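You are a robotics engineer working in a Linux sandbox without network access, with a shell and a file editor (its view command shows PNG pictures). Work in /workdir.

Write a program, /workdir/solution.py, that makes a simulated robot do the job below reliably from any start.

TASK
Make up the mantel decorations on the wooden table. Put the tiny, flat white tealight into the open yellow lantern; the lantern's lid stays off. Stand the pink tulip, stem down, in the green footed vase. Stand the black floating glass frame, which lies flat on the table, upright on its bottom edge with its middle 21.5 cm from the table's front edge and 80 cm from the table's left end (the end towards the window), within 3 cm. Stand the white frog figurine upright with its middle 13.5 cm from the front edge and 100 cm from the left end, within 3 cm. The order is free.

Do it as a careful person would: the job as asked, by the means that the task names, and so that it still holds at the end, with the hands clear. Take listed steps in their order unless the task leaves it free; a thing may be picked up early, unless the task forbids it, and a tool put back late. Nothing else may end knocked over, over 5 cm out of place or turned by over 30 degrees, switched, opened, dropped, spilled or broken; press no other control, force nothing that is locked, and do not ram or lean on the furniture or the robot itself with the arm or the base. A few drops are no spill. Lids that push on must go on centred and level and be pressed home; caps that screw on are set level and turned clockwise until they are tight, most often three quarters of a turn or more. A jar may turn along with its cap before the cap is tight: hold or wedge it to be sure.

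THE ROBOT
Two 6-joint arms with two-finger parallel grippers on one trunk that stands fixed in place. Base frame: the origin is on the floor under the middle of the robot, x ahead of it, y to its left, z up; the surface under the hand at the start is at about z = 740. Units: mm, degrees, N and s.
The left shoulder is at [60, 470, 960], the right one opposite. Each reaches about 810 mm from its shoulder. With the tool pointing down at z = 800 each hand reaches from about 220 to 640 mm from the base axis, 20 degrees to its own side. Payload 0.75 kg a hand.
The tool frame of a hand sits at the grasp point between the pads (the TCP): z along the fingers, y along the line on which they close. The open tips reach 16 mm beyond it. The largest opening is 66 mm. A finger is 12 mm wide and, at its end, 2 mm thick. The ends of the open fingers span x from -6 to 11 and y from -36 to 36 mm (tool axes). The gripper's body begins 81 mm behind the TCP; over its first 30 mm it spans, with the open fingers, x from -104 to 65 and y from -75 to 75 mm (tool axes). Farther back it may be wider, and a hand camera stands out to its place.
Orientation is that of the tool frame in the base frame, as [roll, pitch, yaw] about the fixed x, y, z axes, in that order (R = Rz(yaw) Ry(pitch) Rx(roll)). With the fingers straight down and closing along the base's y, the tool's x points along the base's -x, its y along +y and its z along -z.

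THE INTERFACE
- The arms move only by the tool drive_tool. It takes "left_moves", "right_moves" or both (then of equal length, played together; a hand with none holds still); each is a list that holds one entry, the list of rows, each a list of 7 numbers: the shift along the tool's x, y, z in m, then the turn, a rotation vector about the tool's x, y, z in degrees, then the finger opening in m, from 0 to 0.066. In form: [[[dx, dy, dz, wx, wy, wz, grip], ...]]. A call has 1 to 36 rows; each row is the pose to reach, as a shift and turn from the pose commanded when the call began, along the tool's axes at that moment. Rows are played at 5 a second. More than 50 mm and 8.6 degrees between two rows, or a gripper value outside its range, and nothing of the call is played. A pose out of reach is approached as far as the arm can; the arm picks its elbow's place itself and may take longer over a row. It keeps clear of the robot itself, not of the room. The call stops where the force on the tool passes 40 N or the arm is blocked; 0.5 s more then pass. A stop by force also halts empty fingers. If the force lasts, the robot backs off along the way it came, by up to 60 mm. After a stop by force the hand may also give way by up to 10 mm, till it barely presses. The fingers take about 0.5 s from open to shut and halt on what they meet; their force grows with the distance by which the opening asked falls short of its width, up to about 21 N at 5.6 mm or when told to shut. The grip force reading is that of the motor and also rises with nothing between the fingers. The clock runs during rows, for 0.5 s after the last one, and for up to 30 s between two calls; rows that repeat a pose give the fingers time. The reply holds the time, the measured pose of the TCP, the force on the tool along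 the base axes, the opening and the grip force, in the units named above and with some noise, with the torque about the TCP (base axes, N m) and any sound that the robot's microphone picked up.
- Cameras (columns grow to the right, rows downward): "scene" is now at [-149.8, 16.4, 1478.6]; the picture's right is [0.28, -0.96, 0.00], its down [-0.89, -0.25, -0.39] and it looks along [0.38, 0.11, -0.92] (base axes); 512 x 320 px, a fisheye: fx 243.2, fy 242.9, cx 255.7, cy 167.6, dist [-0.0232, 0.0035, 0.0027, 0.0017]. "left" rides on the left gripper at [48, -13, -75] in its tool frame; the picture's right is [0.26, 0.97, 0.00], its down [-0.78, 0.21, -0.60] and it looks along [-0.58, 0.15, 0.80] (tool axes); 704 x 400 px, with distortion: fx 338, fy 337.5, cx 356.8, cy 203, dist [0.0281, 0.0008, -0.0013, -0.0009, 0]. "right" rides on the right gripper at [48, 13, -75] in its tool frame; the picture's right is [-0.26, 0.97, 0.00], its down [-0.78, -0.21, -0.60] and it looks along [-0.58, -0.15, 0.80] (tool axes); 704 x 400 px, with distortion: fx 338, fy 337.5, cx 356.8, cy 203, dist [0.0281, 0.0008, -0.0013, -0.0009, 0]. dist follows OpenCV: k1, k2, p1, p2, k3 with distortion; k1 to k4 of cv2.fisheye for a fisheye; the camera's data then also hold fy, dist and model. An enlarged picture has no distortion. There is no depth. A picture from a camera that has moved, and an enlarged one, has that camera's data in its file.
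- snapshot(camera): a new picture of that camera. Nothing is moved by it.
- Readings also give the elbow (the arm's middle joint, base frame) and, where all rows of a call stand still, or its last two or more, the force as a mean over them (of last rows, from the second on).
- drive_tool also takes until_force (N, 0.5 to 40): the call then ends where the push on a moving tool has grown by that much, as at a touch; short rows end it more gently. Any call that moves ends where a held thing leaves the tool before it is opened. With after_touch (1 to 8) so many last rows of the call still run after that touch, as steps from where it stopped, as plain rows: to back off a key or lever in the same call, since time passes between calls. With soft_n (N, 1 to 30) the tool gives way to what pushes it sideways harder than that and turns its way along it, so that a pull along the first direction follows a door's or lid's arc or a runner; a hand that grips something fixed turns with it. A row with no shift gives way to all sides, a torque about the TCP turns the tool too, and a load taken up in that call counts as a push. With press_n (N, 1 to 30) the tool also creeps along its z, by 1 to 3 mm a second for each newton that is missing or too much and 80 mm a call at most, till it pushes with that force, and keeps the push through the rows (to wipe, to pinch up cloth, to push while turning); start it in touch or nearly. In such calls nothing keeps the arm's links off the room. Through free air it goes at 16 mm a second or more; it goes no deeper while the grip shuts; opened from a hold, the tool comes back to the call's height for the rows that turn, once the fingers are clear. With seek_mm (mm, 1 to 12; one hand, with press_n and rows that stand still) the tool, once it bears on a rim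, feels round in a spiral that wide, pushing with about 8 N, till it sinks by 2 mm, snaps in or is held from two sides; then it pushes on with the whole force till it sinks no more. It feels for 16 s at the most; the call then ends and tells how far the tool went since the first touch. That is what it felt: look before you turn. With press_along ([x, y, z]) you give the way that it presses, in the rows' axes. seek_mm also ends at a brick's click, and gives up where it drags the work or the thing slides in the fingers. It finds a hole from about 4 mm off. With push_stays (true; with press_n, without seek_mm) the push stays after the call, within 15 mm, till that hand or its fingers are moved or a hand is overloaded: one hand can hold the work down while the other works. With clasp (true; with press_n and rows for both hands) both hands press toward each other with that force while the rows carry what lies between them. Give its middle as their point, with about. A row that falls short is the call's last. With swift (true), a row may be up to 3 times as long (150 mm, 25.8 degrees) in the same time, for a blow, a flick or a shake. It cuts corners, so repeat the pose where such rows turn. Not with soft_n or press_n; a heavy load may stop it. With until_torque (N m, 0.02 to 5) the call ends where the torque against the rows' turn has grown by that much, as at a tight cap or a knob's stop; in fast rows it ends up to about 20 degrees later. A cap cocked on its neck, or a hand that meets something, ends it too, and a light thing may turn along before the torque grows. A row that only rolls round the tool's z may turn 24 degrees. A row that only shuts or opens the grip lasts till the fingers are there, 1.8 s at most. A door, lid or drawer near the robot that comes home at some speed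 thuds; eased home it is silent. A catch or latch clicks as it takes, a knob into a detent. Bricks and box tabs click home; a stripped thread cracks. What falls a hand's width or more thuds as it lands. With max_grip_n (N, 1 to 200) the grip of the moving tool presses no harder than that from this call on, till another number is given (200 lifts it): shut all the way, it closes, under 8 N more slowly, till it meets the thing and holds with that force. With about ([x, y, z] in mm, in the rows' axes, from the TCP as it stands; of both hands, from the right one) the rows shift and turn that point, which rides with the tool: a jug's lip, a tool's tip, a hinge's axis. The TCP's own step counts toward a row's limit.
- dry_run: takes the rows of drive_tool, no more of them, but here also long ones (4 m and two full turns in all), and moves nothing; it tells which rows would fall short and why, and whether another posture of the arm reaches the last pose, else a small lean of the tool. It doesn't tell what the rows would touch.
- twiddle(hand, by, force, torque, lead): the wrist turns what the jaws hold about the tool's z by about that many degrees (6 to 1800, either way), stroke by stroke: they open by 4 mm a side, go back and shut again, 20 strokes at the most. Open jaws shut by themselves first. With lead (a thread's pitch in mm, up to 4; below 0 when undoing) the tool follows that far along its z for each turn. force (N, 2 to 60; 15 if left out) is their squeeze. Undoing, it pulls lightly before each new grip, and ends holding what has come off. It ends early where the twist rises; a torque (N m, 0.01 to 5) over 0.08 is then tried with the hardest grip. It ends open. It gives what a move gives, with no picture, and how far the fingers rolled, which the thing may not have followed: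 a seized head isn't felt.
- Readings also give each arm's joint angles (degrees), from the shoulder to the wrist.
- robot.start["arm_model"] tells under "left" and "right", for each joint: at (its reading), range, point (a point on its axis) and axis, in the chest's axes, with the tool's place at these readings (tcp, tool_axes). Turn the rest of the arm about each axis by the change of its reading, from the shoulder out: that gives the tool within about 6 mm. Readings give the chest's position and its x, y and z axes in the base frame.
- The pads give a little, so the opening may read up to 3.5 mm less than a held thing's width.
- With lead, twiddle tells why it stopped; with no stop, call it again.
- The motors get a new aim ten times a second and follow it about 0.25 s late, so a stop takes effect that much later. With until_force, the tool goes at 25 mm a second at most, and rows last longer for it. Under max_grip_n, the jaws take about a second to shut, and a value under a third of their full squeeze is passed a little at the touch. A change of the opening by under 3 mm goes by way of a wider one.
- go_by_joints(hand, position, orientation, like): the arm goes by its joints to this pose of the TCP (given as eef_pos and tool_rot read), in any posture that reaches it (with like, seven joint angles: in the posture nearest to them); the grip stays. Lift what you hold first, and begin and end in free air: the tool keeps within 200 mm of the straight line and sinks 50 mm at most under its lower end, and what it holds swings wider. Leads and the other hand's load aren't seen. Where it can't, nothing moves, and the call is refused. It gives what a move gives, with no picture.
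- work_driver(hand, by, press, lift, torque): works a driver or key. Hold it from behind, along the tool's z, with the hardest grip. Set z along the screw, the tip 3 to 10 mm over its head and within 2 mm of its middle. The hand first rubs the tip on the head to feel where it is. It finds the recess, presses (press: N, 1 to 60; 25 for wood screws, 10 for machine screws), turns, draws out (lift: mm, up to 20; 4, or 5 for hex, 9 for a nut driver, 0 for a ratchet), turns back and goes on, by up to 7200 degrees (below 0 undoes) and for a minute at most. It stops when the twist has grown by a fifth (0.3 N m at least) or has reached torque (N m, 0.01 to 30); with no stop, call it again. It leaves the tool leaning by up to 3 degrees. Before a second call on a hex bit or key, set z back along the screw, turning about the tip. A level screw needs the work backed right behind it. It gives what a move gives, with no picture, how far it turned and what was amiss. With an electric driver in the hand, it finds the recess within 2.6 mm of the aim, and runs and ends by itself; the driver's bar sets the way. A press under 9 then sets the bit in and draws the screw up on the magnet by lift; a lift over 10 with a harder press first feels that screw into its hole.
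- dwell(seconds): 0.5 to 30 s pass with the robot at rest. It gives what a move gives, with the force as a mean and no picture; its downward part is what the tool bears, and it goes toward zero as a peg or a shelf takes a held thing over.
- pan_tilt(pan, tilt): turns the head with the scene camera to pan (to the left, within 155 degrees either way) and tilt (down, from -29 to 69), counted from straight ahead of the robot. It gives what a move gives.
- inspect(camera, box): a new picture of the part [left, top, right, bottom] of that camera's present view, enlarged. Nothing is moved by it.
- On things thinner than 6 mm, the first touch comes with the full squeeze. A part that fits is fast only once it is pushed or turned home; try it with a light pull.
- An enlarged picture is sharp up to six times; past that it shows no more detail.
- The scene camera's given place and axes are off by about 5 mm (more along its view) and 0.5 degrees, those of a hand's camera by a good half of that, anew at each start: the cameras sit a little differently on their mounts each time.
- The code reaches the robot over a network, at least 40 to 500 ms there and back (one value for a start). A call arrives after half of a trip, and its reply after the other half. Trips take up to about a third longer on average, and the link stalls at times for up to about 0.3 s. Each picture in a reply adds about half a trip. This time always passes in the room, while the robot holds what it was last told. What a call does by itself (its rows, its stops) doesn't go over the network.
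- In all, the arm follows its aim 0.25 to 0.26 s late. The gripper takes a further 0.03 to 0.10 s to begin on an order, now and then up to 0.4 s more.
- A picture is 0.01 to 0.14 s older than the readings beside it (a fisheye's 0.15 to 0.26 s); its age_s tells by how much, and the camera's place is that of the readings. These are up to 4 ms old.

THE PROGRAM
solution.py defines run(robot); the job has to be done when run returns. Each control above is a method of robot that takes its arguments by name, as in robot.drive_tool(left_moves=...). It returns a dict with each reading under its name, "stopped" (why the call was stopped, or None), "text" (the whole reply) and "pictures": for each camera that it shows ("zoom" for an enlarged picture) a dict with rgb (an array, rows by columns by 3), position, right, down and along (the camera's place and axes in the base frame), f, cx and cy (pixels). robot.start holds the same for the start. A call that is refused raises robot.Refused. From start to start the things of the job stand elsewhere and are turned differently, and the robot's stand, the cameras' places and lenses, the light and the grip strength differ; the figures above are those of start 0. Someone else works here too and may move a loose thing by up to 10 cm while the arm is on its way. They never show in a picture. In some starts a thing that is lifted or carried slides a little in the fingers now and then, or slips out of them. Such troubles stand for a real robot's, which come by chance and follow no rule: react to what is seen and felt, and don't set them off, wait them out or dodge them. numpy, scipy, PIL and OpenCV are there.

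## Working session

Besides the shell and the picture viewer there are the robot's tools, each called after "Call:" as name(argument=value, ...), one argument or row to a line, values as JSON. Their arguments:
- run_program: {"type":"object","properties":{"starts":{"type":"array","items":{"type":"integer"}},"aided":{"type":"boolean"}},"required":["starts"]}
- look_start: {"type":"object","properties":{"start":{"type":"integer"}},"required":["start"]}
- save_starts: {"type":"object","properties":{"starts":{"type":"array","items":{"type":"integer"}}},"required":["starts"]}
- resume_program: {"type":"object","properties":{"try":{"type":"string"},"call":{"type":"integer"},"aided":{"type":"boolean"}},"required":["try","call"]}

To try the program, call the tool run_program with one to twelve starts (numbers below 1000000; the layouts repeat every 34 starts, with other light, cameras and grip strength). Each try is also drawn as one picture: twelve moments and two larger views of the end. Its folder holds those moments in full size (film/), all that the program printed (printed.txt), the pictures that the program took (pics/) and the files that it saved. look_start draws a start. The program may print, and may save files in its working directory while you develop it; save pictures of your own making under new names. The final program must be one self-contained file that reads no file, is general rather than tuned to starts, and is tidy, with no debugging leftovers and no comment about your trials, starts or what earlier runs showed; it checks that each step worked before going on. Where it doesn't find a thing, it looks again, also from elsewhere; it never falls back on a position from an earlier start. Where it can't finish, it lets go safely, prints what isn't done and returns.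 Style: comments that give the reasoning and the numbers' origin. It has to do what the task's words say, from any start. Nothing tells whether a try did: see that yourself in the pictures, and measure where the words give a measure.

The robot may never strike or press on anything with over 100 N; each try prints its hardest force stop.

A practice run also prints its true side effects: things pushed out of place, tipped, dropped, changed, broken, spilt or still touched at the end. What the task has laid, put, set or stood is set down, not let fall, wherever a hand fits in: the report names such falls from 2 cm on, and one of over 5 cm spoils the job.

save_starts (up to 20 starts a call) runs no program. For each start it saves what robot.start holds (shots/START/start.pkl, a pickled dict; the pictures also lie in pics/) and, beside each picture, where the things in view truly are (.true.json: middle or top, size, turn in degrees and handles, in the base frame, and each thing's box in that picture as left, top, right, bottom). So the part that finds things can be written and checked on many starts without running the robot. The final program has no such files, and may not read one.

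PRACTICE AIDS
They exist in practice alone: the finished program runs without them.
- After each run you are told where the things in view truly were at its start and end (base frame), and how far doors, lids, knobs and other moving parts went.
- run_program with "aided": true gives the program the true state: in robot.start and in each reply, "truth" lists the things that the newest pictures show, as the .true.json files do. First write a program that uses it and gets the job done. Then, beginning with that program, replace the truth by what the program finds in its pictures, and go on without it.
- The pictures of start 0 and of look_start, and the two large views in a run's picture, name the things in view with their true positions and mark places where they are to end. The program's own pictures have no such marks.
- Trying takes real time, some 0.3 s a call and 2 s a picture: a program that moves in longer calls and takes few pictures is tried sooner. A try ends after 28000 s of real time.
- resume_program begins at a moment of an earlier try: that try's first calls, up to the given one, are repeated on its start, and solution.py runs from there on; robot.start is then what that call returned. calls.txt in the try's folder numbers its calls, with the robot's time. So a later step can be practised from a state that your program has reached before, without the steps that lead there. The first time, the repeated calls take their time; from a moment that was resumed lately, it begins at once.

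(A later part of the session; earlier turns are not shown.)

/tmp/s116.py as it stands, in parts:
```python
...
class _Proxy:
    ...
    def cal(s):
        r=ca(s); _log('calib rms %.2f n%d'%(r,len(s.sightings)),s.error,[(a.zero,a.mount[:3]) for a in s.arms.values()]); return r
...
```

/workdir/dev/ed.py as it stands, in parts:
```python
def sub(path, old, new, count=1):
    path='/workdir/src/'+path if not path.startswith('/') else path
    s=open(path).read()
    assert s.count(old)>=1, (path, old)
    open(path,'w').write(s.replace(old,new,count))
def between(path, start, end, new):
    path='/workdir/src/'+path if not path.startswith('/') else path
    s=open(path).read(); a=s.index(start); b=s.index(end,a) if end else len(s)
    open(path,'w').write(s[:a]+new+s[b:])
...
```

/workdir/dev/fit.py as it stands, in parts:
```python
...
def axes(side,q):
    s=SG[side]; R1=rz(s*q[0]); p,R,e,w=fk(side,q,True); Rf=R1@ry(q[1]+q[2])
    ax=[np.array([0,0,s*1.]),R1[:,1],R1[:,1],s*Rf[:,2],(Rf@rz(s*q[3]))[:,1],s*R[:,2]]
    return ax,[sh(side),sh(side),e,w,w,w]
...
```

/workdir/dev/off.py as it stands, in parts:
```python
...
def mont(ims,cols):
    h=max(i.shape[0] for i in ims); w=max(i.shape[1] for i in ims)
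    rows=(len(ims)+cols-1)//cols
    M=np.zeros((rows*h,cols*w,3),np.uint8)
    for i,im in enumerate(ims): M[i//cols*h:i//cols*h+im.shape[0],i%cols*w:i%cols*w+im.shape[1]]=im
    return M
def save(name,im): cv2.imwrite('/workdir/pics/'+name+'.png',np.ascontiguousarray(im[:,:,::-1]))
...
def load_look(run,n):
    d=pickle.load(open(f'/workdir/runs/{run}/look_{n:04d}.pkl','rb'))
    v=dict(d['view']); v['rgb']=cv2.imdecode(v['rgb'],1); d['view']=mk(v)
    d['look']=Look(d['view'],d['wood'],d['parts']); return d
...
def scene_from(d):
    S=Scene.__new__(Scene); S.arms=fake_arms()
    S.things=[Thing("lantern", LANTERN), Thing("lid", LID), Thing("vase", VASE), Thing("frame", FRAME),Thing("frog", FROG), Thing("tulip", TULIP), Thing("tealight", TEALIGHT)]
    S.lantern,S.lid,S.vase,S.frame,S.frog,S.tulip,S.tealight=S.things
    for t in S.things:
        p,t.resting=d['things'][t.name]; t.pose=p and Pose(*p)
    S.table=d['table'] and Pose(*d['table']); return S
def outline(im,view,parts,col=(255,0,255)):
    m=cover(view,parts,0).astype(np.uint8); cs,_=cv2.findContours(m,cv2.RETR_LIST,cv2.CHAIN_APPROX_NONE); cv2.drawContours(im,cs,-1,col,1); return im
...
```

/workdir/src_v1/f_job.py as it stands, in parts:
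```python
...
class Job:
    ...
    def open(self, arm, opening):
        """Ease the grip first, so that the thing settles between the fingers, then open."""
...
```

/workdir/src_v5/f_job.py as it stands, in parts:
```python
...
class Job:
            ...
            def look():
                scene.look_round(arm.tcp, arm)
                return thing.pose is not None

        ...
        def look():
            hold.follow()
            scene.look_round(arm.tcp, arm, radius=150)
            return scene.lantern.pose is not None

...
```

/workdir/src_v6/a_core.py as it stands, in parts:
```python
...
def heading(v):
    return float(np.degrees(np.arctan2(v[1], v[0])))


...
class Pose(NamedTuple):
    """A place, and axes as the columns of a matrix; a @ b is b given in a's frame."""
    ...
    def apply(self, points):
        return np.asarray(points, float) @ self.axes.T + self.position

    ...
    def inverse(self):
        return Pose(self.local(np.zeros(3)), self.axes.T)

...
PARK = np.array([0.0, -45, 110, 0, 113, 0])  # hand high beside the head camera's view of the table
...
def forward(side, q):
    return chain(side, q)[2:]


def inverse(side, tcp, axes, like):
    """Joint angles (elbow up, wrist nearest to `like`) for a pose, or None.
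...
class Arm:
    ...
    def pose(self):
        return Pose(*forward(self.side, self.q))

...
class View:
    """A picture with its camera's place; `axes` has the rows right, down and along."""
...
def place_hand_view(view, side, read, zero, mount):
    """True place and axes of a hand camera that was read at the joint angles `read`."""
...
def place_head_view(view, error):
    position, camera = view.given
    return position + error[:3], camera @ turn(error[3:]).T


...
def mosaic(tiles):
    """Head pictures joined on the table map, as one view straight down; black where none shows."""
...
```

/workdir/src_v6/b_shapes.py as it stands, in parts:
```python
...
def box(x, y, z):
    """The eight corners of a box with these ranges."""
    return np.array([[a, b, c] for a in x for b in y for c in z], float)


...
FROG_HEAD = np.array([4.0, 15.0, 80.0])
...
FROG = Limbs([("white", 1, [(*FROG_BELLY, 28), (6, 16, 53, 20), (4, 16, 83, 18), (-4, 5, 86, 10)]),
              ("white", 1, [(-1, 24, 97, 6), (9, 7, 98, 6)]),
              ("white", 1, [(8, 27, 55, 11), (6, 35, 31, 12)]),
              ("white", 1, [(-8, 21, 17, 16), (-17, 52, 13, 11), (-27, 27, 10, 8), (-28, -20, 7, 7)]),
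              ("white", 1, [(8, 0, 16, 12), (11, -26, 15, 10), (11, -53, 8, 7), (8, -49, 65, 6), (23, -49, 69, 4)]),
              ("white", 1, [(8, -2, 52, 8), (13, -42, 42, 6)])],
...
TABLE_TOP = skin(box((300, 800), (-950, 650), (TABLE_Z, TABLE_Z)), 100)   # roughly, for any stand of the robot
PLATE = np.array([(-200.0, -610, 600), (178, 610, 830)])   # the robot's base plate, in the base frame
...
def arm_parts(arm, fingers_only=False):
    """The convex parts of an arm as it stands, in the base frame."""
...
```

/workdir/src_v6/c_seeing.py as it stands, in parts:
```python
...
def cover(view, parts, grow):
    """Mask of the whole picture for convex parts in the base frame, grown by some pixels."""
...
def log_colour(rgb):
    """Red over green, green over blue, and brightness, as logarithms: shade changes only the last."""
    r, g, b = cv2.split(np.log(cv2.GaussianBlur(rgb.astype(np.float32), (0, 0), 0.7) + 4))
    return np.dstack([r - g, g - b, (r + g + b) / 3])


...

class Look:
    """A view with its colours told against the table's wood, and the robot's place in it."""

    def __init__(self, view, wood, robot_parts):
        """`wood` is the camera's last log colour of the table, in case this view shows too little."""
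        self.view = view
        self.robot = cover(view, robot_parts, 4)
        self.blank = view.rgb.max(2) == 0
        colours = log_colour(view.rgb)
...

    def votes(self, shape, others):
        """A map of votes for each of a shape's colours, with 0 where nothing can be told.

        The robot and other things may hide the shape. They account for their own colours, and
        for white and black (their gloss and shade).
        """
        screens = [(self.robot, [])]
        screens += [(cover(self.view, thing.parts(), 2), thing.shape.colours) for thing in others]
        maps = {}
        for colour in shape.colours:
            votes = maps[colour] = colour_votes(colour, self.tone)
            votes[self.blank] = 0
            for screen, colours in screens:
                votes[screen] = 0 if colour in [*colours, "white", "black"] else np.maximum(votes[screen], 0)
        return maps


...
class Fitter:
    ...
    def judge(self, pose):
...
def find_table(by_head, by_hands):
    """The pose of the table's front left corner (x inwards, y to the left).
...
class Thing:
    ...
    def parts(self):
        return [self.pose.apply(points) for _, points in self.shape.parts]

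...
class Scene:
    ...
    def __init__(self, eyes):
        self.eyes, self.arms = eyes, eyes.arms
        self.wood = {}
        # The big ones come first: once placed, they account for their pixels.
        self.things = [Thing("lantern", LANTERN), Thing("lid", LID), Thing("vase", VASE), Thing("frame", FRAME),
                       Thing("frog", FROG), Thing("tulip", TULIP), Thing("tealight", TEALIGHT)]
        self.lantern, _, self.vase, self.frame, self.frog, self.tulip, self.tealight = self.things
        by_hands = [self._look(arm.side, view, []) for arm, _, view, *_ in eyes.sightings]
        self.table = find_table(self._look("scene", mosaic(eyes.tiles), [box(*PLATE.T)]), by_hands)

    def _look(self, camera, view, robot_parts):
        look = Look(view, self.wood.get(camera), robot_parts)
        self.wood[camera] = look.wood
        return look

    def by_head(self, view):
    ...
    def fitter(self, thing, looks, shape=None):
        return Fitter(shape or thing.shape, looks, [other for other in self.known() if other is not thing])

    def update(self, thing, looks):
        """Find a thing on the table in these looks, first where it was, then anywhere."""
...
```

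```bash
cd /workdir && cat runs/063_start250/printed.txt; tail -50 runs/063_start250/log.txt | cut -c1-220; ls runs/063_start250 | tail -8; sed -n 300,420p runs/061_start250/calls.txt | cut -c1-110
```

```text
Putting the frog at its place: the frog has tipped over.
Putting the frog at its place: the right arm cannot reach [ 354. -176.  813.].
All four decorations are in place.
  427 #209        follow miss right [ 0.   0.2 -0.5 -0.3  0.6 -0.2] F [-22.9 -15.4   1.7] q [ 35.  53.  60.  19.  58. -65.]
  429 #210    come_in frame gap 18 tilt 20 n6 q[36, 55, 58, 20, 56, -65] miss [-2.4  0.5  0.9] F [-20.2 -14.4   4.1] -> True (31s)
  430 #211   take  -> right w 16.3 grasp [  4.1 103.8  21. ] (50s)
  447 #213      held frame in tool [ 10.3 105.   21.3] tilt 3 w 16.3 z 960
  459 #220        truth floating frame [470.0, 49.0, 854.0] -> [467.0, 49.0, 854.0] yaw 91.0 tilt 0
  459 #220    release [[439.0, -291.0, 790.0], 0] -> None (19s)
  459 #220   set_down  -> None (26s)
  459 #220  put_frame  -> None (121s)
  469 #223  frame_done  -> True (16s)
  469 #224  frog_done  -> False (2s)
  475 #226       truth frog figurine [439.0, -291.0, 790.0] -> [489.0, -216.0, 789.0] yaw -75.0 tilt 44
  477 #227       truth frog figurine [489.0, -216.0, 789.0] -> [529.0, -216.0, 772.0] yaw -69.0 tilt 90
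  477 #229        upd frog seen err [1.  7.8] moved 76 yaw 107
  477 #231    come_in frog gap 18 tilt 0 n6 q[28, 28, 98, 0, 54, -64] miss [-2.  -1.7 76.1] F [-12.4  -6.5   0.8] -> False (16s)
  477 #232   take TROUBLE the frog has tipped over
  477 #232  put_frog TROUBLE the frog has tipped over
  490 #243      upd frog seen err [-0.1  7.4] moved 1 yaw 101
  490 #243  recover  -> None (27s)
  490 #244      upd frog seen err [-0.2  7.3] moved 0 yaw 103
  490 #244  frog_done  -> False (5s)
  490 #245       upd frog seen err [-0.1  7.4] moved 0 yaw 107
  505 #246       follow miss right [-0.4  0.3  0.2  0.   0.1 -0.4] F [-21.7 -13.9  -7.4] q [32. 33. 55.  0. 86. 11.]
  507 #250        upd frog seen err [-0.6  7.4] moved 1 yaw 102
  511 #254        upd frog seen err [-1.1  7.7] moved 1 yaw 100
  520 #259        upd frog seen err [-1.1  7.7] moved 0 yaw 100
  526 #264        upd frog seen err [-1.3  7.7] moved 0 yaw 98
  535 #269        upd frog seen err [-1.1  7.4] moved 1 yaw 103
  541 #270        follow miss right [ 0.1  0.  -0.2  0.   0.   0. ] F [-23.8 -12.5   3.2] q [30. 57. 51.  0. 72.  8.]
  544 #272    come_in frog gap 17 tilt 0 n15 q[30, 58, 51, 0, 70, 9] miss [-2.  -0.7 -1.8] F [-5.7 -4.   5.1] -> True (74s)
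  546 #273   take  -> right w 35.4 grasp [ 8.1 13.9 78.2] (89s)
  548 #274      held frog in tool [ 31.9 -21.3  -8.3] tilt 91 w 35.4 z 777
  548 #276    held_frog true [[528.0, -216.0, 787.0], 91] -> back 89.7 side 5.7 c [ 527.6 -208.8  783.4] (6s)
  548 #276   look_at_frog  -> 1.1669801681635148 (6s)
  560 #278      held frog in tool [ 27.9 -18.  -11.4] tilt 3 w 35.3 z 902
  571 #286   come_in spot gap 16 tilt 92 n5 q[40, 45, 133, -15, -89, 1] miss [-0.1  0.2 15.9] F [-4.7 -4.3 10.1] -> True (26s)
  571 #288    held_frog true [[390.0, -155.0, 809.0], 3] -> back -2.5 side 3.1 c [ 391.4 -145.2  808.2] (5s)
  571 #288   look_at_frog  -> 3.229132618993933 (5s)
  577 #291       held frog in tool [ 27.7 -16.8 -14.2] tilt 3 w 34.8 z 820
  579 #292       grip 0/1 frog [390.0, -159.0, 792.0] 3 -> [388.0, -161.0, 790.0] 3 z 818.1
  581 #293       held frog in tool [ 26.8 -16.8 -18.7] tilt 5 w 35.5 z 818
  584 #295        grip 40/200 frog [388.0, -159.0, 790.0] 5 -> [388.0, -160.0, 790.0] 3 z 817.8
  587 #297        truth frog figurine [388.0, -160.0, 790.0] -> [387.0, -164.0, 790.0] yaw -36.0 tilt 0
  587 #297        grip 66/200 frog [388.0, -160.0, 790.0] 4 -> [387.0, -164.0, 790.0] 0 z 817.5
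  587 #297    release TROUBLE the right arm cannot reach [ 354. -176.  813.]
  587 #297   stand_frog TROUBLE the right arm cannot reach [ 354. -176.  813.]
  587 #297  put_frog TROUBLE the right arm cannot reach [ 354. -176.  813.]
  598 #309      upd frog seen err [ 1.8 10.4] moved 17 yaw 55
  598 #309  recover  -> None (39s)
  598 #310  frog_done  -> True (5s)
  598 #310  real 1208
look_0284.pkl
look_0287.pkl
look_0288.pkl
look_0309.pkl
look_0310.pkl
pics
printed.txt
solution.py
300 571.8 s dwell
301 573.3 s drive_tool
302 574.9 s drive_tool
303 579.2 s drive_tool
304 584.5 s drive_tool
305 584.9 s inspect
306 585.4 s inspect
307 586.0 s inspect
308 586.6 s inspect
309 587.2 s inspect
310 587.7 s inspect
311 588.2 s inspect
312 588.8 s inspect
313 589.4 s inspect
314 590.0 s inspect
315 592.5 s inspect
316 593.2 s inspect
317 602.0 s drive_tool
318 603.5 s drive_tool
319 604.0 s snapshot
320 604.5 s inspect
321 605.1 s inspect
322 610.5 s drive_tool
323 611.8 s drive_tool
324 613.1 s drive_tool
325 614.3 s drive_tool
326 614.7 s snapshot
327 615.3 s inspect
328 615.8 s inspect
329 621.1 s drive_tool
330 622.4 s drive_tool
331 623.7 s drive_tool
332 624.1 s snapshot
333 624.6 s inspect
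334 625.2 s inspect
335 631.1 s drive_tool
336 636.0 s drive_tool
337 636.4 s inspect
338 637.0 s inspect
339 637.6 s inspect
340 638.1 s inspect
341 638.6 s inspect
342 639.2 s inspect
343 639.8 s inspect
344 640.3 s inspect
345 640.9 s inspect
346 641.5 s inspect
347 654.1 s drive_tool
348 655.4 s drive_tool
349 655.9 s snapshot
350 656.5 s inspect
351 657.1 s inspect
352 663.5 s drive_tool
353 664.7 s drive_tool
354 666.0 s drive_tool
355 666.4 s snapshot
356 667.0 s inspect
357 667.6 s inspect
358 673.9 s drive_tool
359 675.2 s drive_tool
360 676.6 s drive_tool
361 677.0 s snapshot
362 677.7 s inspect
363 678.3 s inspect
364 694.6 s snapshot
365 695.2 s inspect
366 695.8 s inspect
367 710.6 s inspect
368 721.4 s drive_tool
369 722.7 s drive_tool
370 724.0 s drive_tool
371 724.4 s snapshot
372 725.0 s inspect
373 725.6 s inspect
374 733.7 s drive_tool
375 734.1 s inspect
376 734.6 s inspect
377 735.2 s inspect
378 735.9 s inspect
379 736.4 s inspect
380 737.0 s inspect
381 737.7 s inspect
382 738.2 s inspect
383 738.8 s inspect
384 739.4 s inspect
385 752.8 s drive_tool
386 754.1 s drive_tool
387 754.5 s snapshot
388 755.0 s inspect
389 755.6 s inspect
390 764.2 s drive_tool
391 764.5 s inspect
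392 765.2 s inspect
393 765.7 s inspect
394 766.2 s inspect
395 766.8 s inspect
396 767.3 s inspect
397 767.9 s inspect
398 768.5 s inspect
399 769.1 s inspect
400 769.7 s inspect
401 782.3 s drive_tool
402 783.6 s drive_tool
403 784.0 s snapshot
404 784.7 s inspect
405 785.2 s inspect
406 793.5 s drive_tool
407 793.9 s inspect
408 794.5 s inspect
409 795.1 s inspect
410 795.7 s inspect
411 796.2 s inspect
412 796.9 s inspect
413 797.5 s inspect
414 798.1 s inspect
415 798.6 s inspect
416 799.2 s inspect
417 804.9 s inspect
418 805.7 s inspect
419 814.4 s drive_tool
420 815.7 s drive_tool
```

```bash
cd /workdir && cat dev/ed.py dev/first.py dev/all34.py dev/mcfrog.py
```

```text
def sub(path, old, new, count=1):
    path='/workdir/src/'+path if not path.startswith('/') else path
    s=open(path).read()
    assert s.count(old)>=1, (path, old)
    open(path,'w').write(s.replace(old,new,count))
def between(path, start, end, new):
    path='/workdir/src/'+path if not path.startswith('/') else path
    s=open(path).read(); a=s.index(start); b=s.index(end,a) if end else len(s)
    open(path,'w').write(s[:a]+new+s[b:])
A,B,C,D,E,F='a_core.py','b_shapes.py','c_seeing.py','d_room.py','e_plans.py','f_job.py'
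# finds everything afresh in the first mosaic of many runs, and compares with what that run found
__name__='x'
exec(open('/workdir/dev/upd.py').read())
for run in sys.argv[1:]:
    run=os.path.basename(run); first=None
    for ds in groups(run):
        if first: break
        if ds[-1]['view'].rgb.shape[1]>1500: first=ds[-1]
    if not first or first['things']['lantern'][0] is not None: continue
    S=scene_from(first); old=scene_from(ds[0]); out=[]
    for th,o in zip(S.things,old.things):
        S.update(th,[first['look']])
        if (th.pose is None)!=(o.pose is None): out.append(f'{th.name} now {th.pose is not None} was {o.pose is not None}')
        elif th.pose is not None and (norm(th.pose.position-o.pose.position)>2.5 or th.name in('frog','frame') and norm(turn_vector(th.pose.axes@o.pose.axes.T))>5): out.append(f'{th.name} moved {th.pose.position-o.pose.position} {turn_vector(th.pose.axes@o.pose.axes.T)}')
    print(run,*out,flush=True)
import sys
a=sys.argv[1:]; sys.argv=sys.argv[:1]
exec(open('/workdir/dev/mc.py').read())
for s in (range(int(a[0]),int(a[1])) if a[0]!='-' else map(int,a[1:])):
    S=scene_of(s); out=[f'L{s}']; t=time.time()
    try: whole(S,out)
    except Trouble as e: out.append('TROUBLE '+str(e)[:30])
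    print(*out,'(%.0fs)'%(time.time()-t),flush=True)
__name__='x'; import sys; argv=sys.argv[1:]; sys.argv=sys.argv[:1]; exec(open('/workdir/dev/mc.py').read())
def fcase(seed):
    rng=np.random.default_rng(seed); s=int(rng.integers(34)); S=scene_of(s); f=S.frog; p0=f.pose
    S.frame.pose=Pose(S.on_table(*FRAME_PLACE))@FRAME.STANDING; S.tealight.pose=S.lantern.pose; S.tulip.pose=None
    lying=seed%3>0
    for _ in range(500 if not os.environ.get('TOUCH') else 12):
        p=p0.turned(rot_z(rng.uniform(-20,20))).shifted(rot_z(rng.uniform(0,360))@[rng.uniform(50,100),0,0])
        if lying:
            t,r=[(87.5,4.5),(98.5,-8),(96,-31)][rng.integers(3)]
            p=p@Pose(np.array([rng.uniform(50,75),12,29.]),rot_z(rng.normal(0,25))@rot_y(t)@rot_z(r))@Pose(-FROG_BELLY)
        f.pose=p
        if os.environ.get('TOUCH'):
            for _ in range(300):
                if S.room(f.points(),f).min()<=0: break
                f.pose=f.pose.shifted([1,0,0])
            p=f.pose=f.pose.shifted([2,0,0])
            if norm((p.position-p0.position)[:2])<(135 if lying else 100): break
        elif free(S,f): break
    if norm((p.position-p0.position)[:2])>135: return fcase(seed+3000)
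    l=S.table.local(p.apply(FROG_HEAD))*[1,-1,1]
    return S,[f'{seed} L{s} x0 {S.table.position[0]:.0f} head {l[:2].round()} y{p.position[1]:.0f}', 'lying %.0f'%heading(p.axes[:,2]) if lying else 'up']
def fwhole(S,out):
    f=S.frog; tl=lambda p:'g%.0f t%.0f'%(p.way.gap,angle_between(p.way.pose.axes[:,2],-UP))
    if not stands(f.pose) and cramped(S,frog_raising_pick):
        try:
            p=frog_leg_pick(S); Mover(S,p.side,p.opening).route(PARK,p.way.path[-1]); c=low_carry(frog_berths(S,f.pose))(S,p.side,p.grasp,p.way.path[0],f.pose); f.pose=c.goal; out.append(f'LEG {tl(p)} y{p.grasp.position[1]:.0f} m{c.merit:.0f}')
        except NoRoom: out.append('noleg')
    if stands(f.pose):
        p=frog_pick(S); Mover(S,p.side,p.opening).route(PARK,p.way.path[-1]); out.append(f'{tl(p)} m{p.merit:.0f}')
    else:
        p=frog_raising_pick(S); Mover(S,p.side,p.opening).route(PARK,p.way.path[-1]); w=laying(S,f,p.side,p.grasp,WIDE,frog_spots(S))
        c=Mover(S,p.side,42,(),f,p.grasp); o=c.best_out(p.way.path[0]); c.route(o.path[-1],w.path[-1]); out.append(f'raise {tl(p)} {w.gap:.0f}')
if argv:
  for seed in (range(int(argv[0]),int(argv[1])) if argv[0]!='-' else map(int,argv[1:])):
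    S,out=fcase(seed); t=time.time()
    try: fwhole(S,out)
    except Trouble as e: out.append('TROUBLE '+str(e)[:30])
    print(*out,'(%.0fs)'%(time.time()-t),flush=True)
```

```bash
cd /workdir && head -3 runs/063_start250/log.txt | cut -c1-300; ls runs/061_start250/pics | sed -n '/^36[0-9].*png/p;/^37[0-9].*png/p' | tr '\n' ' '; cat > dev/cast.py <<'E'
# replays hand looks of a clean run (pngs) with the calibration of a dev run of the same start
import json
exec(open('/workdir/dev/off.py').read())
from types import SimpleNamespace as NS
d=load_look('063_start250',245); err,cal=d['cal']; S=scene_from(d)
def view(n,cam):
    f=f'/workdir/runs/061_start250/pics/{n:03d}_{cam}'
    j=json.load(open(f+'.json')); j['rgb']=np.ascontiguousarray(cv2.imread(f+'.png')[:,:,::-1]); return View(j)
CAM=np.array([[-0.26,0.97,0],[-0.78,-0.21,-0.6],[-0.58,-0.15,0.8]]); u,_,vt=np.linalg.svd(CAM); CAM=u@vt
new='wood_colour' in globals()
W={'right':wood_colour([view(n,'right') for n in (46,49,52,55,58,61,65)]),'scene':wood_colour([mosaic([view(n,'zoom') for n in (8,9,10,11,12,13,14,15,16,18,19)])])} if new else dict(d['woods'])
print({k:np.round(w,2).tolist() for k,w in W.items()})
def looks(n):
    v=view(n,'right'); axes=v.axes.T@CAM; tcp=v.position-axes@[48,13,-75]
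    read=inverse('right',tcp,axes,PARK); zero,mount=cal['right'][:2]
    v.position,v.axes=place_hand_view(v,'right',read,zero,mount)
    arm=NS(side='right',q=read+zero,width=66,pose=Pose(*forward('right',read+zero)))
    out=[Look(v,W['right'],arm_parts(arm,fingers_only=True))]
    for m in (n+1,n+2):
        if os.path.exists(f'/workdir/runs/061_start250/pics/{m:03d}_zoom.png'):
            z=view(m,'zoom'); z.position,z.axes=place_head_view(z,err); out.append(Look(z,W['scene'],arm_parts(arm)+[box(*PLATE.T)]))
    return out
ims=[]
for n in (360,368,374,392,398,404):
    L=looks(n); before=S.frog.pose
    S.update(S.frog,L)
    if S.frog.pose is None: print(n,'NONE'); S.frog.pose=before
    print(n,S.frog.seen,S.frog.pose.apply(FROG_HEAD),'yaw %.0f'%heading(S.frog.pose.axes[:,2]),[np.round(S.fitter(S.frog,[l]).judge(S.frog.pose)[1:],2).tolist() for l in L[:2]],'wood',np.round((log_colour(L[0].view.rgb)-L[0].tone)[0,0],2).tolist())
    im=outline(L[0].view.rgb.copy(),L[0].view,S.frog.parts()); w=L[0].votes(FROG,[])['white']
    ims+=[im[::2,::2],np.uint8(np.dstack([w]*3)*127+128)[::2,::2]]
save('v1',mont(ims,4))
E
python3 dev/cast.py
```

```text
  143 #51  calib rms 0.32 n14 [ 8.9 -6.7 -9.2  0.2 -0.   0.6] [(array([-1. ,  0.1,  0. ,  0.5,  2.2,  3.9]), array([-2.9,  4. ,  2.2])), (array([ 0.4, -0.2,  0.3,  2. , -1.7,  3.3]), array([-1.8, -1.5, -0. ]))]
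  143 #51  table [242.6 851.2] 0.80 true [255. 850.]
  143 #61     upd lantern seen err [-7.1  6.2] moved 0 yaw 0
360_right.png 361_zoom.png 362_zoom.png 368_right.png 369_zoom.png 370_zoom.png 374_right.png 375_zoom.png 376_zoom.png 379_zoom.png {'left': [0.1599999964237213, 0.20999999344348907, 5.0], 'right': [0.3100000023841858, 0.23999999463558197, 5.190000057220459], 'scene': [0.2199999988079071, 0.25999999046325684, 5.03000020980835]}
360 True [ 547.2 -182.9  766.5] yaw 24 [[2437.69, 1.0, 0.81, 0.0], [571.83, 0.06, 0.97, 0.0]] wood [0.3199999928474426, 0.27000001072883606, 4.920000076293945]
368 True [ 547.1 -182.7  766.7] yaw 24 [[2950.57, 1.0, 0.8, 0.0], [571.94, 0.06, 0.97, 0.0]] wood [0.3199999928474426, 0.27000001072883606, 5.0]
374 True [ 546.6 -183.   766.1] yaw 24 [[1794.41, 0.82, 0.72, 0.0], [473.77, 0.04, 0.98, 0.0]] wood [0.3199999928474426, 0.2800000011920929, 5.110000133514404]
392 True [ 547.2 -182.8  766.7] yaw 24 [[2598.13, 1.0, 0.82, 0.0], [577.29, 0.06, 0.98, 0.0]] wood [0.3199999928474426, 0.27000001072883606, 4.940000057220459]
398 True [ 547.  -182.6  767. ] yaw 24 [[2736.15, 1.0, 0.79, 0.0], [574.49, 0.06, 0.97, 0.0]] wood [0.3199999928474426, 0.27000001072883606, 4.909999847412109]
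404 True [ 546.6 -182.8  766.3] yaw 24 [[1635.73, 0.82, 0.7, 0.0], [460.68, 0.04, 0.97, 0.0]] wood [0.3199999928474426, 0.2800000011920929, 5.090000152587891]
```

View /workdir/pics/v1.png

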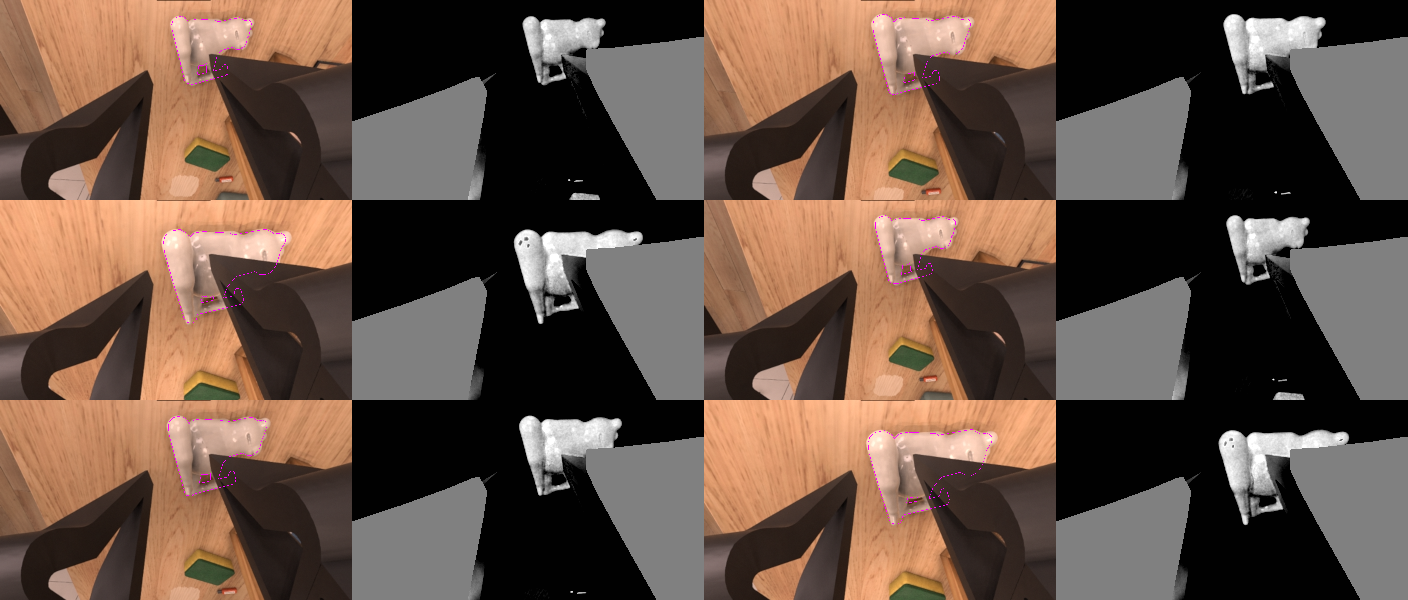

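```bash
cd /workdir && sed -i 's/width=66/width=36/' dev/cast.py && python3 dev/cast.py
```

```text
{'left': [0.1599999964237213, 0.20999999344348907, 5.0], 'right': [0.3100000023841858, 0.23999999463558197, 5.190000057220459], 'scene': [0.2199999988079071, 0.25999999046325684, 5.03000020980835]}
360 True [ 547.3 -182.6  766.9] yaw 24 [[4189.6, 0.89, 0.95, 0.0], [578.45, 0.06, 0.97, 0.0]] wood [0.3199999928474426, 0.2800000011920929, 5.019999980926514]
368 True [ 547.  -183.   765.9] yaw 24 [[134.36, 0.88, 0.53, 0.0], [571.71, 0.06, 0.98, 0.0]] wood [0.3100000023841858, 0.23999999463558197, 5.190000057220459]
374 True [ 547.1 -183.1  766.4] yaw 24 [[-12.58, 0.64, 0.5, 0.0], [509.83, 0.05, 0.98, 0.0]] wood [0.3100000023841858, 0.23999999463558197, 5.190000057220459]
392 True [ 547.3 -182.8  766.9] yaw 24 [[4289.57, 0.89, 0.95, 0.0], [575.52, 0.06, 0.98, 0.0]] wood [0.3199999928474426, 0.2800000011920929, 5.03000020980835]
398 True [ 547.  -183.   765.9] yaw 24 [[13.22, 0.88, 0.5, 0.0], [571.34, 0.06, 0.98, 0.0]] wood [0.3100000023841858, 0.23999999463558197, 5.190000057220459]
404 True [ 547.  -183.1  765.7] yaw 24 [[-46.04, 0.64, 0.49, 0.0], [505.17, 0.05, 0.98, 0.0]] wood [0.3100000023841858, 0.23999999463558197, 5.190000057220459]
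```

View /workdir/pics/v1.png

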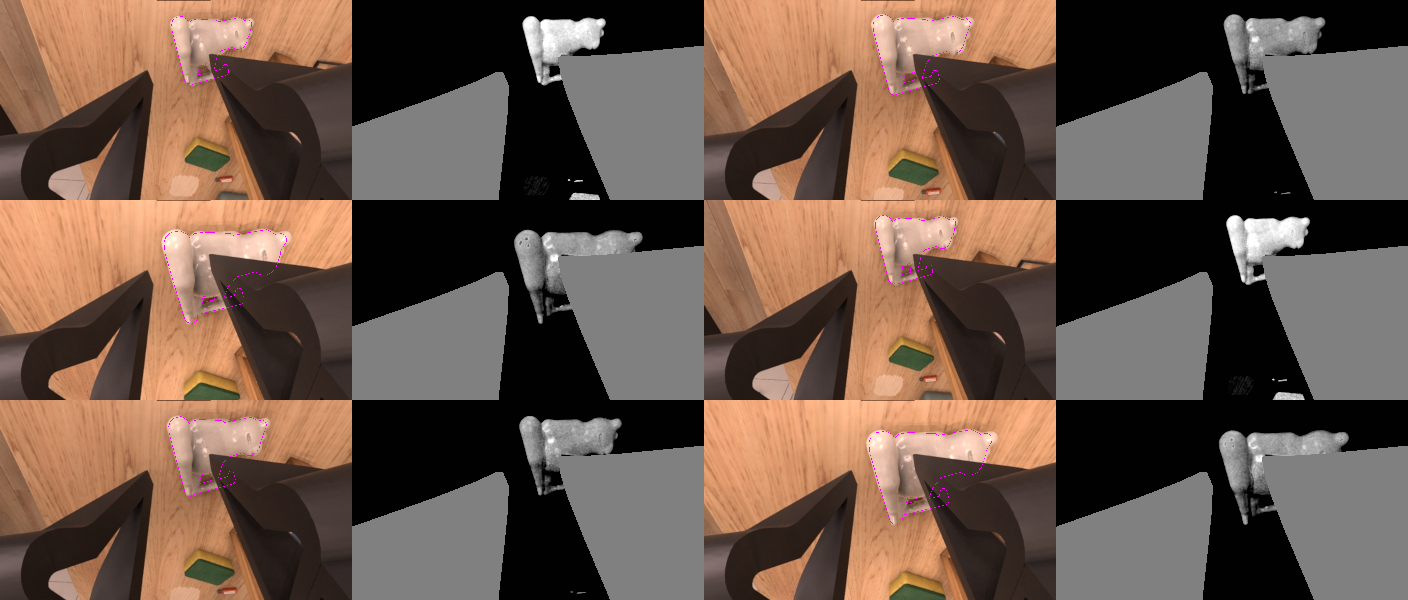

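```bash
cd /workdir && cat > /tmp/e1.py <<'E'
exec(open('/workdir/dev/ed.py').read())
between(C,'class Look:','    def votes(self','''def wood_colour(views):
    """The table's log colour in a camera's pictures: the median of its brighter half, which is bare wood.

    Each camera needs its own, as a cast can be nearly as strong as the step from wood to white.
    """
    top = np.concatenate([log_colour(view.rgb)[cover(view, [TABLE_TOP], 0)] for view in views])
    return np.median(top[top[:, 2] >= np.median(top[:, 2])], axis=0)


class Look:
    """A view with its colours told against the table's wood, and the robot's place in it."""

    def __init__(self, view, wood, robot_parts):
        """`wood` is the camera's wood_colour. Exposure varies, so a view with enough wood goes by its own."""
        self.view = view
        self.robot = cover(view, robot_parts, 4)
        self.blank = view.rgb.max(2) == 0
        self.tone = log_colour(view.rgb) - wood
        wooden = (np.abs(self.tone[..., :2]).max(2) < 0.11) & cover(view, [TABLE_TOP], 0) & ~self.robot
        if wooden.mean() > 0.15:
            self.tone -= np.median(self.tone[wooden], axis=0)

''')
sub(C,'''        self.wood = {}
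''','''        table_map = mosaic(eyes.tiles)
        views = {side: [view for arm, _, view, *_ in eyes.sightings if arm.side == side] for side in self.arms}
        self.wood = {camera: wood_colour(own) for camera, own in {"scene": [table_map], **views}.items()}
''')
sub(C,'''        by_hands = [self._look(arm.side, view, []) for arm, _, view, *_ in eyes.sightings]
        self.table = find_table(self._look("scene", mosaic(eyes.tiles), [box(*PLATE.T)]), by_hands)
''','''        by_hands = [self._look(side, view, []) for side in views for view in views[side]]
        self.table = find_table(self._look("scene", table_map, [box(*PLATE.T)]), by_hands)
''')
sub(C,'''        look = Look(view, self.wood.get(camera), robot_parts)
        self.wood[camera] = look.wood
        return look
''','''        return Look(view, self.wood[camera], robot_parts)
''')
E
python3 /tmp/e1.py && python3 dev/cast.py; grep -n "\.wood" src/*.py; ls runs/063_start250 | head -20; python3 - <<'E'
import pickle,glob
for f in sorted(glob.glob('/workdir/runs/063_start250/look_*'))[:4]:
    d=pickle.load(open(f,'rb')); print(f,d['cam'],d['wood'],d['table'] is not None)
E
for r in runs/0*; do n=$(ls $r/pics 2>/dev/null | wc -l); m=$(ls $r | grep -c look_); echo -n "$(basename $r):$n/$m "; done
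```

```text
{'right': [0.3400000035762787, 0.30000001192092896, 5.079999923706055], 'scene': [0.20999999344348907, 0.25, 5.070000171661377]}
360 True [ 547.1 -182.6  767.3] yaw 24 [[6553.74, 0.89, 0.98, 0.0], [576.77, 0.06, 0.97, 0.0]] wood [0.3499999940395355, 0.3199999928474426, 4.980000019073486]
368 True [ 547.  -182.6  767.3] yaw 24 [[6376.79, 0.88, 0.98, 0.0], [574.97, 0.06, 0.97, 0.0]] wood [0.3499999940395355, 0.3199999928474426, 5.010000228881836]
374 True [ 547.  -182.1  768. ] yaw 25 [[4651.09, 0.65, 0.96, 0.0], [508.77, 0.05, 0.97, 0.0]] wood [0.3499999940395355, 0.3199999928474426, 5.110000133514404]
392 True [ 547.5 -182.5  767.3] yaw 24 [[6568.32, 0.89, 0.98, 0.0], [571.33, 0.06, 0.96, 0.0]] wood [0.3499999940395355, 0.3199999928474426, 4.989999771118164]
398 True [ 547.1 -182.5  767.8] yaw 24 [[6364.3, 0.88, 0.98, 0.0], [569.98, 0.06, 0.96, 0.0]] wood [0.3499999940395355, 0.33000001311302185, 4.940000057220459]
404 True [ 547.1 -182.3  767.9] yaw 25 [[4583.69, 0.64, 0.96, 0.0], [503.46, 0.05, 0.97, 0.0]] wood [0.3499999940395355, 0.3199999928474426, 5.090000152587891]
src/c_seeing.py:328:        self.wood = {camera: wood_colour(own) for camera, own in {"scene": [table_map], **views}.items()}
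src/c_seeing.py:337:        return Look(view, self.wood[camera], robot_parts)
calls.txt
film
film.png
log.txt
look_0051.pkl
look_0061.pkl
look_0062.pkl
look_0063.pkl
look_0064.pkl
look_0065.pkl
look_0068.pkl
look_0070.pkl
look_0075.pkl
look_0077.pkl
look_0082.pkl
look_0084.pkl
look_0087.pkl
look_0089.pkl
look_0094.pkl
look_0096.pkl
/workdir/runs/063_start250/look_0051.pkl scene None False
/workdir/runs/063_start250/look_0061.pkl scene [0.2279315  0.26217365 5.0056105 ] True
/workdir/runs/063_start250/look_0062.pkl scene [0.2283225  0.26330566 5.0013494 ] True
/workdir/runs/063_start250/look_0063.pkl scene [0.23826933 0.2598858  5.0488253 ] True
004_start0:0/0 005_start0:0/0 006_start0:0/0 006_start1:0/0 007_start0:0/0 007_start7:0/0 008_start0:0/0 009_start0:0/0 010_start0:0/0 011_start0:0/0 012_start3:1/0 013_start0:0/78 013_start3:0/17 014_start3:0/0 015_start3:0/0 016_start102:0/47 016_start103:0/72 016_start104:0/25 016_start105:0/1 016_start112:0/1 016_start121:0/45 016_start128:0/130 016_start134:0/1 017_start103:0/0 018_start103:0/3 019_start103:0/63 019_start104:0/188 019_start105:0/206 019_start128:0/141 020_start104:0/100 020_start105:0/89 020_start106:0/58 020_start107:0/63 020_start108:0/52 020_start109:0/55 020_start110:0/55 020_start128:0/63 021_start104:0/0 022_start104:0/67 022_start111:0/70 022_start113:0/52 022_start114:0/95 022_start115:0/52 022_start116:0/88 022_start117:0/57 022_start118:0/58 023_start114:0/1 024_start114:0/1 025_start104:0/1 026_start114:0/37 027_start116:0/58 028_start114:0/37 029_start116:0/23 030_start114:0/67 031_start117:0/14 032_start117:0/12 033_start117:0/20 034_start114:0/17 035_start119:0/64 035_start120:0/60 035_start122:0/116 035_start123:0/59 035_start124:0/54 035_start125:0/52 035_start126:0/61 035_start127:0/57 036_start122:0/1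 037_start122:0/57 037_start129:0/54 037_start130:0/54 037_start131:0/65 037_start132:0/63 037_start133:0/56 037_start135:0/54 037_start136:0/57 037_start148:0/60 037_start150:0/54 038_start201:0/59 038_start202:0/66 038_start203:0/54 038_start204:0/57 038_start205:0/52 038_start206:0/121 038_start207:0/70 038_start208:0/60 038_start209:0/57 038_start210:0/54 038_start211:0/61 038_start212:0/54 039_start202:0/85 039_start206:0/76 039_start213:0/70 040_start214:0/65 040_start215:0/59 040_start216:0/56 040_start217:0/56 040_start218:0/56 040_start219:0/74 040_start220:0/68 040_start221:0/60 040_start222:0/65 040_start223:0/56 040_start224:0/58 040_start225:0/62 041_start217:0/39 041_start220:0/88 042_start217:0/77 042_start219:0/77 043_start226:0/0 043_start227:0/0 043_start228:0/0 043_start229:0/0 043_start230:0/0 043_start231:0/0 043_start232:0/0 043_start233:0/0 043_start234:0/0 043_start235:0/0 043_start236:0/0 043_start237:0/0 044_start227:0/59 044_start228:0/56 044_start233:0/59 044_start235:0/60 045_start233:8/0 046_start233:6/0 047_start233:20/0 048_start233:6/0 049_start228:8/0 050_start228:6/0 051_start233:268/81 052_start228:298/91 053_start227:322/97 054_start235:310/91 055_start238:240/0 055_start239:242/0 055_start240:278/0 055_start241:364/0 055_start242:302/0 055_start243:534/0 055_start244:248/0 055_start245:254/0 055_start246:226/0 055_start247:238/0 055_start248:298/0 055_start249:220/0 056_start243:348/103 057_start243:196/42 058_start243:330/84 059_start243:182/28 060_start243:184/61 061_start250:932/0 061_start251:228/0 061_start252:248/0 061_start253:240/0 061_start254:318/0 061_start255:246/0 061_start256:346/0 061_start257:322/0 061_start258:228/0 061_start259:250/0 061_start260:260/0 061_start261:240/0 062_start257:160/27 063_start250:308/80 
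```

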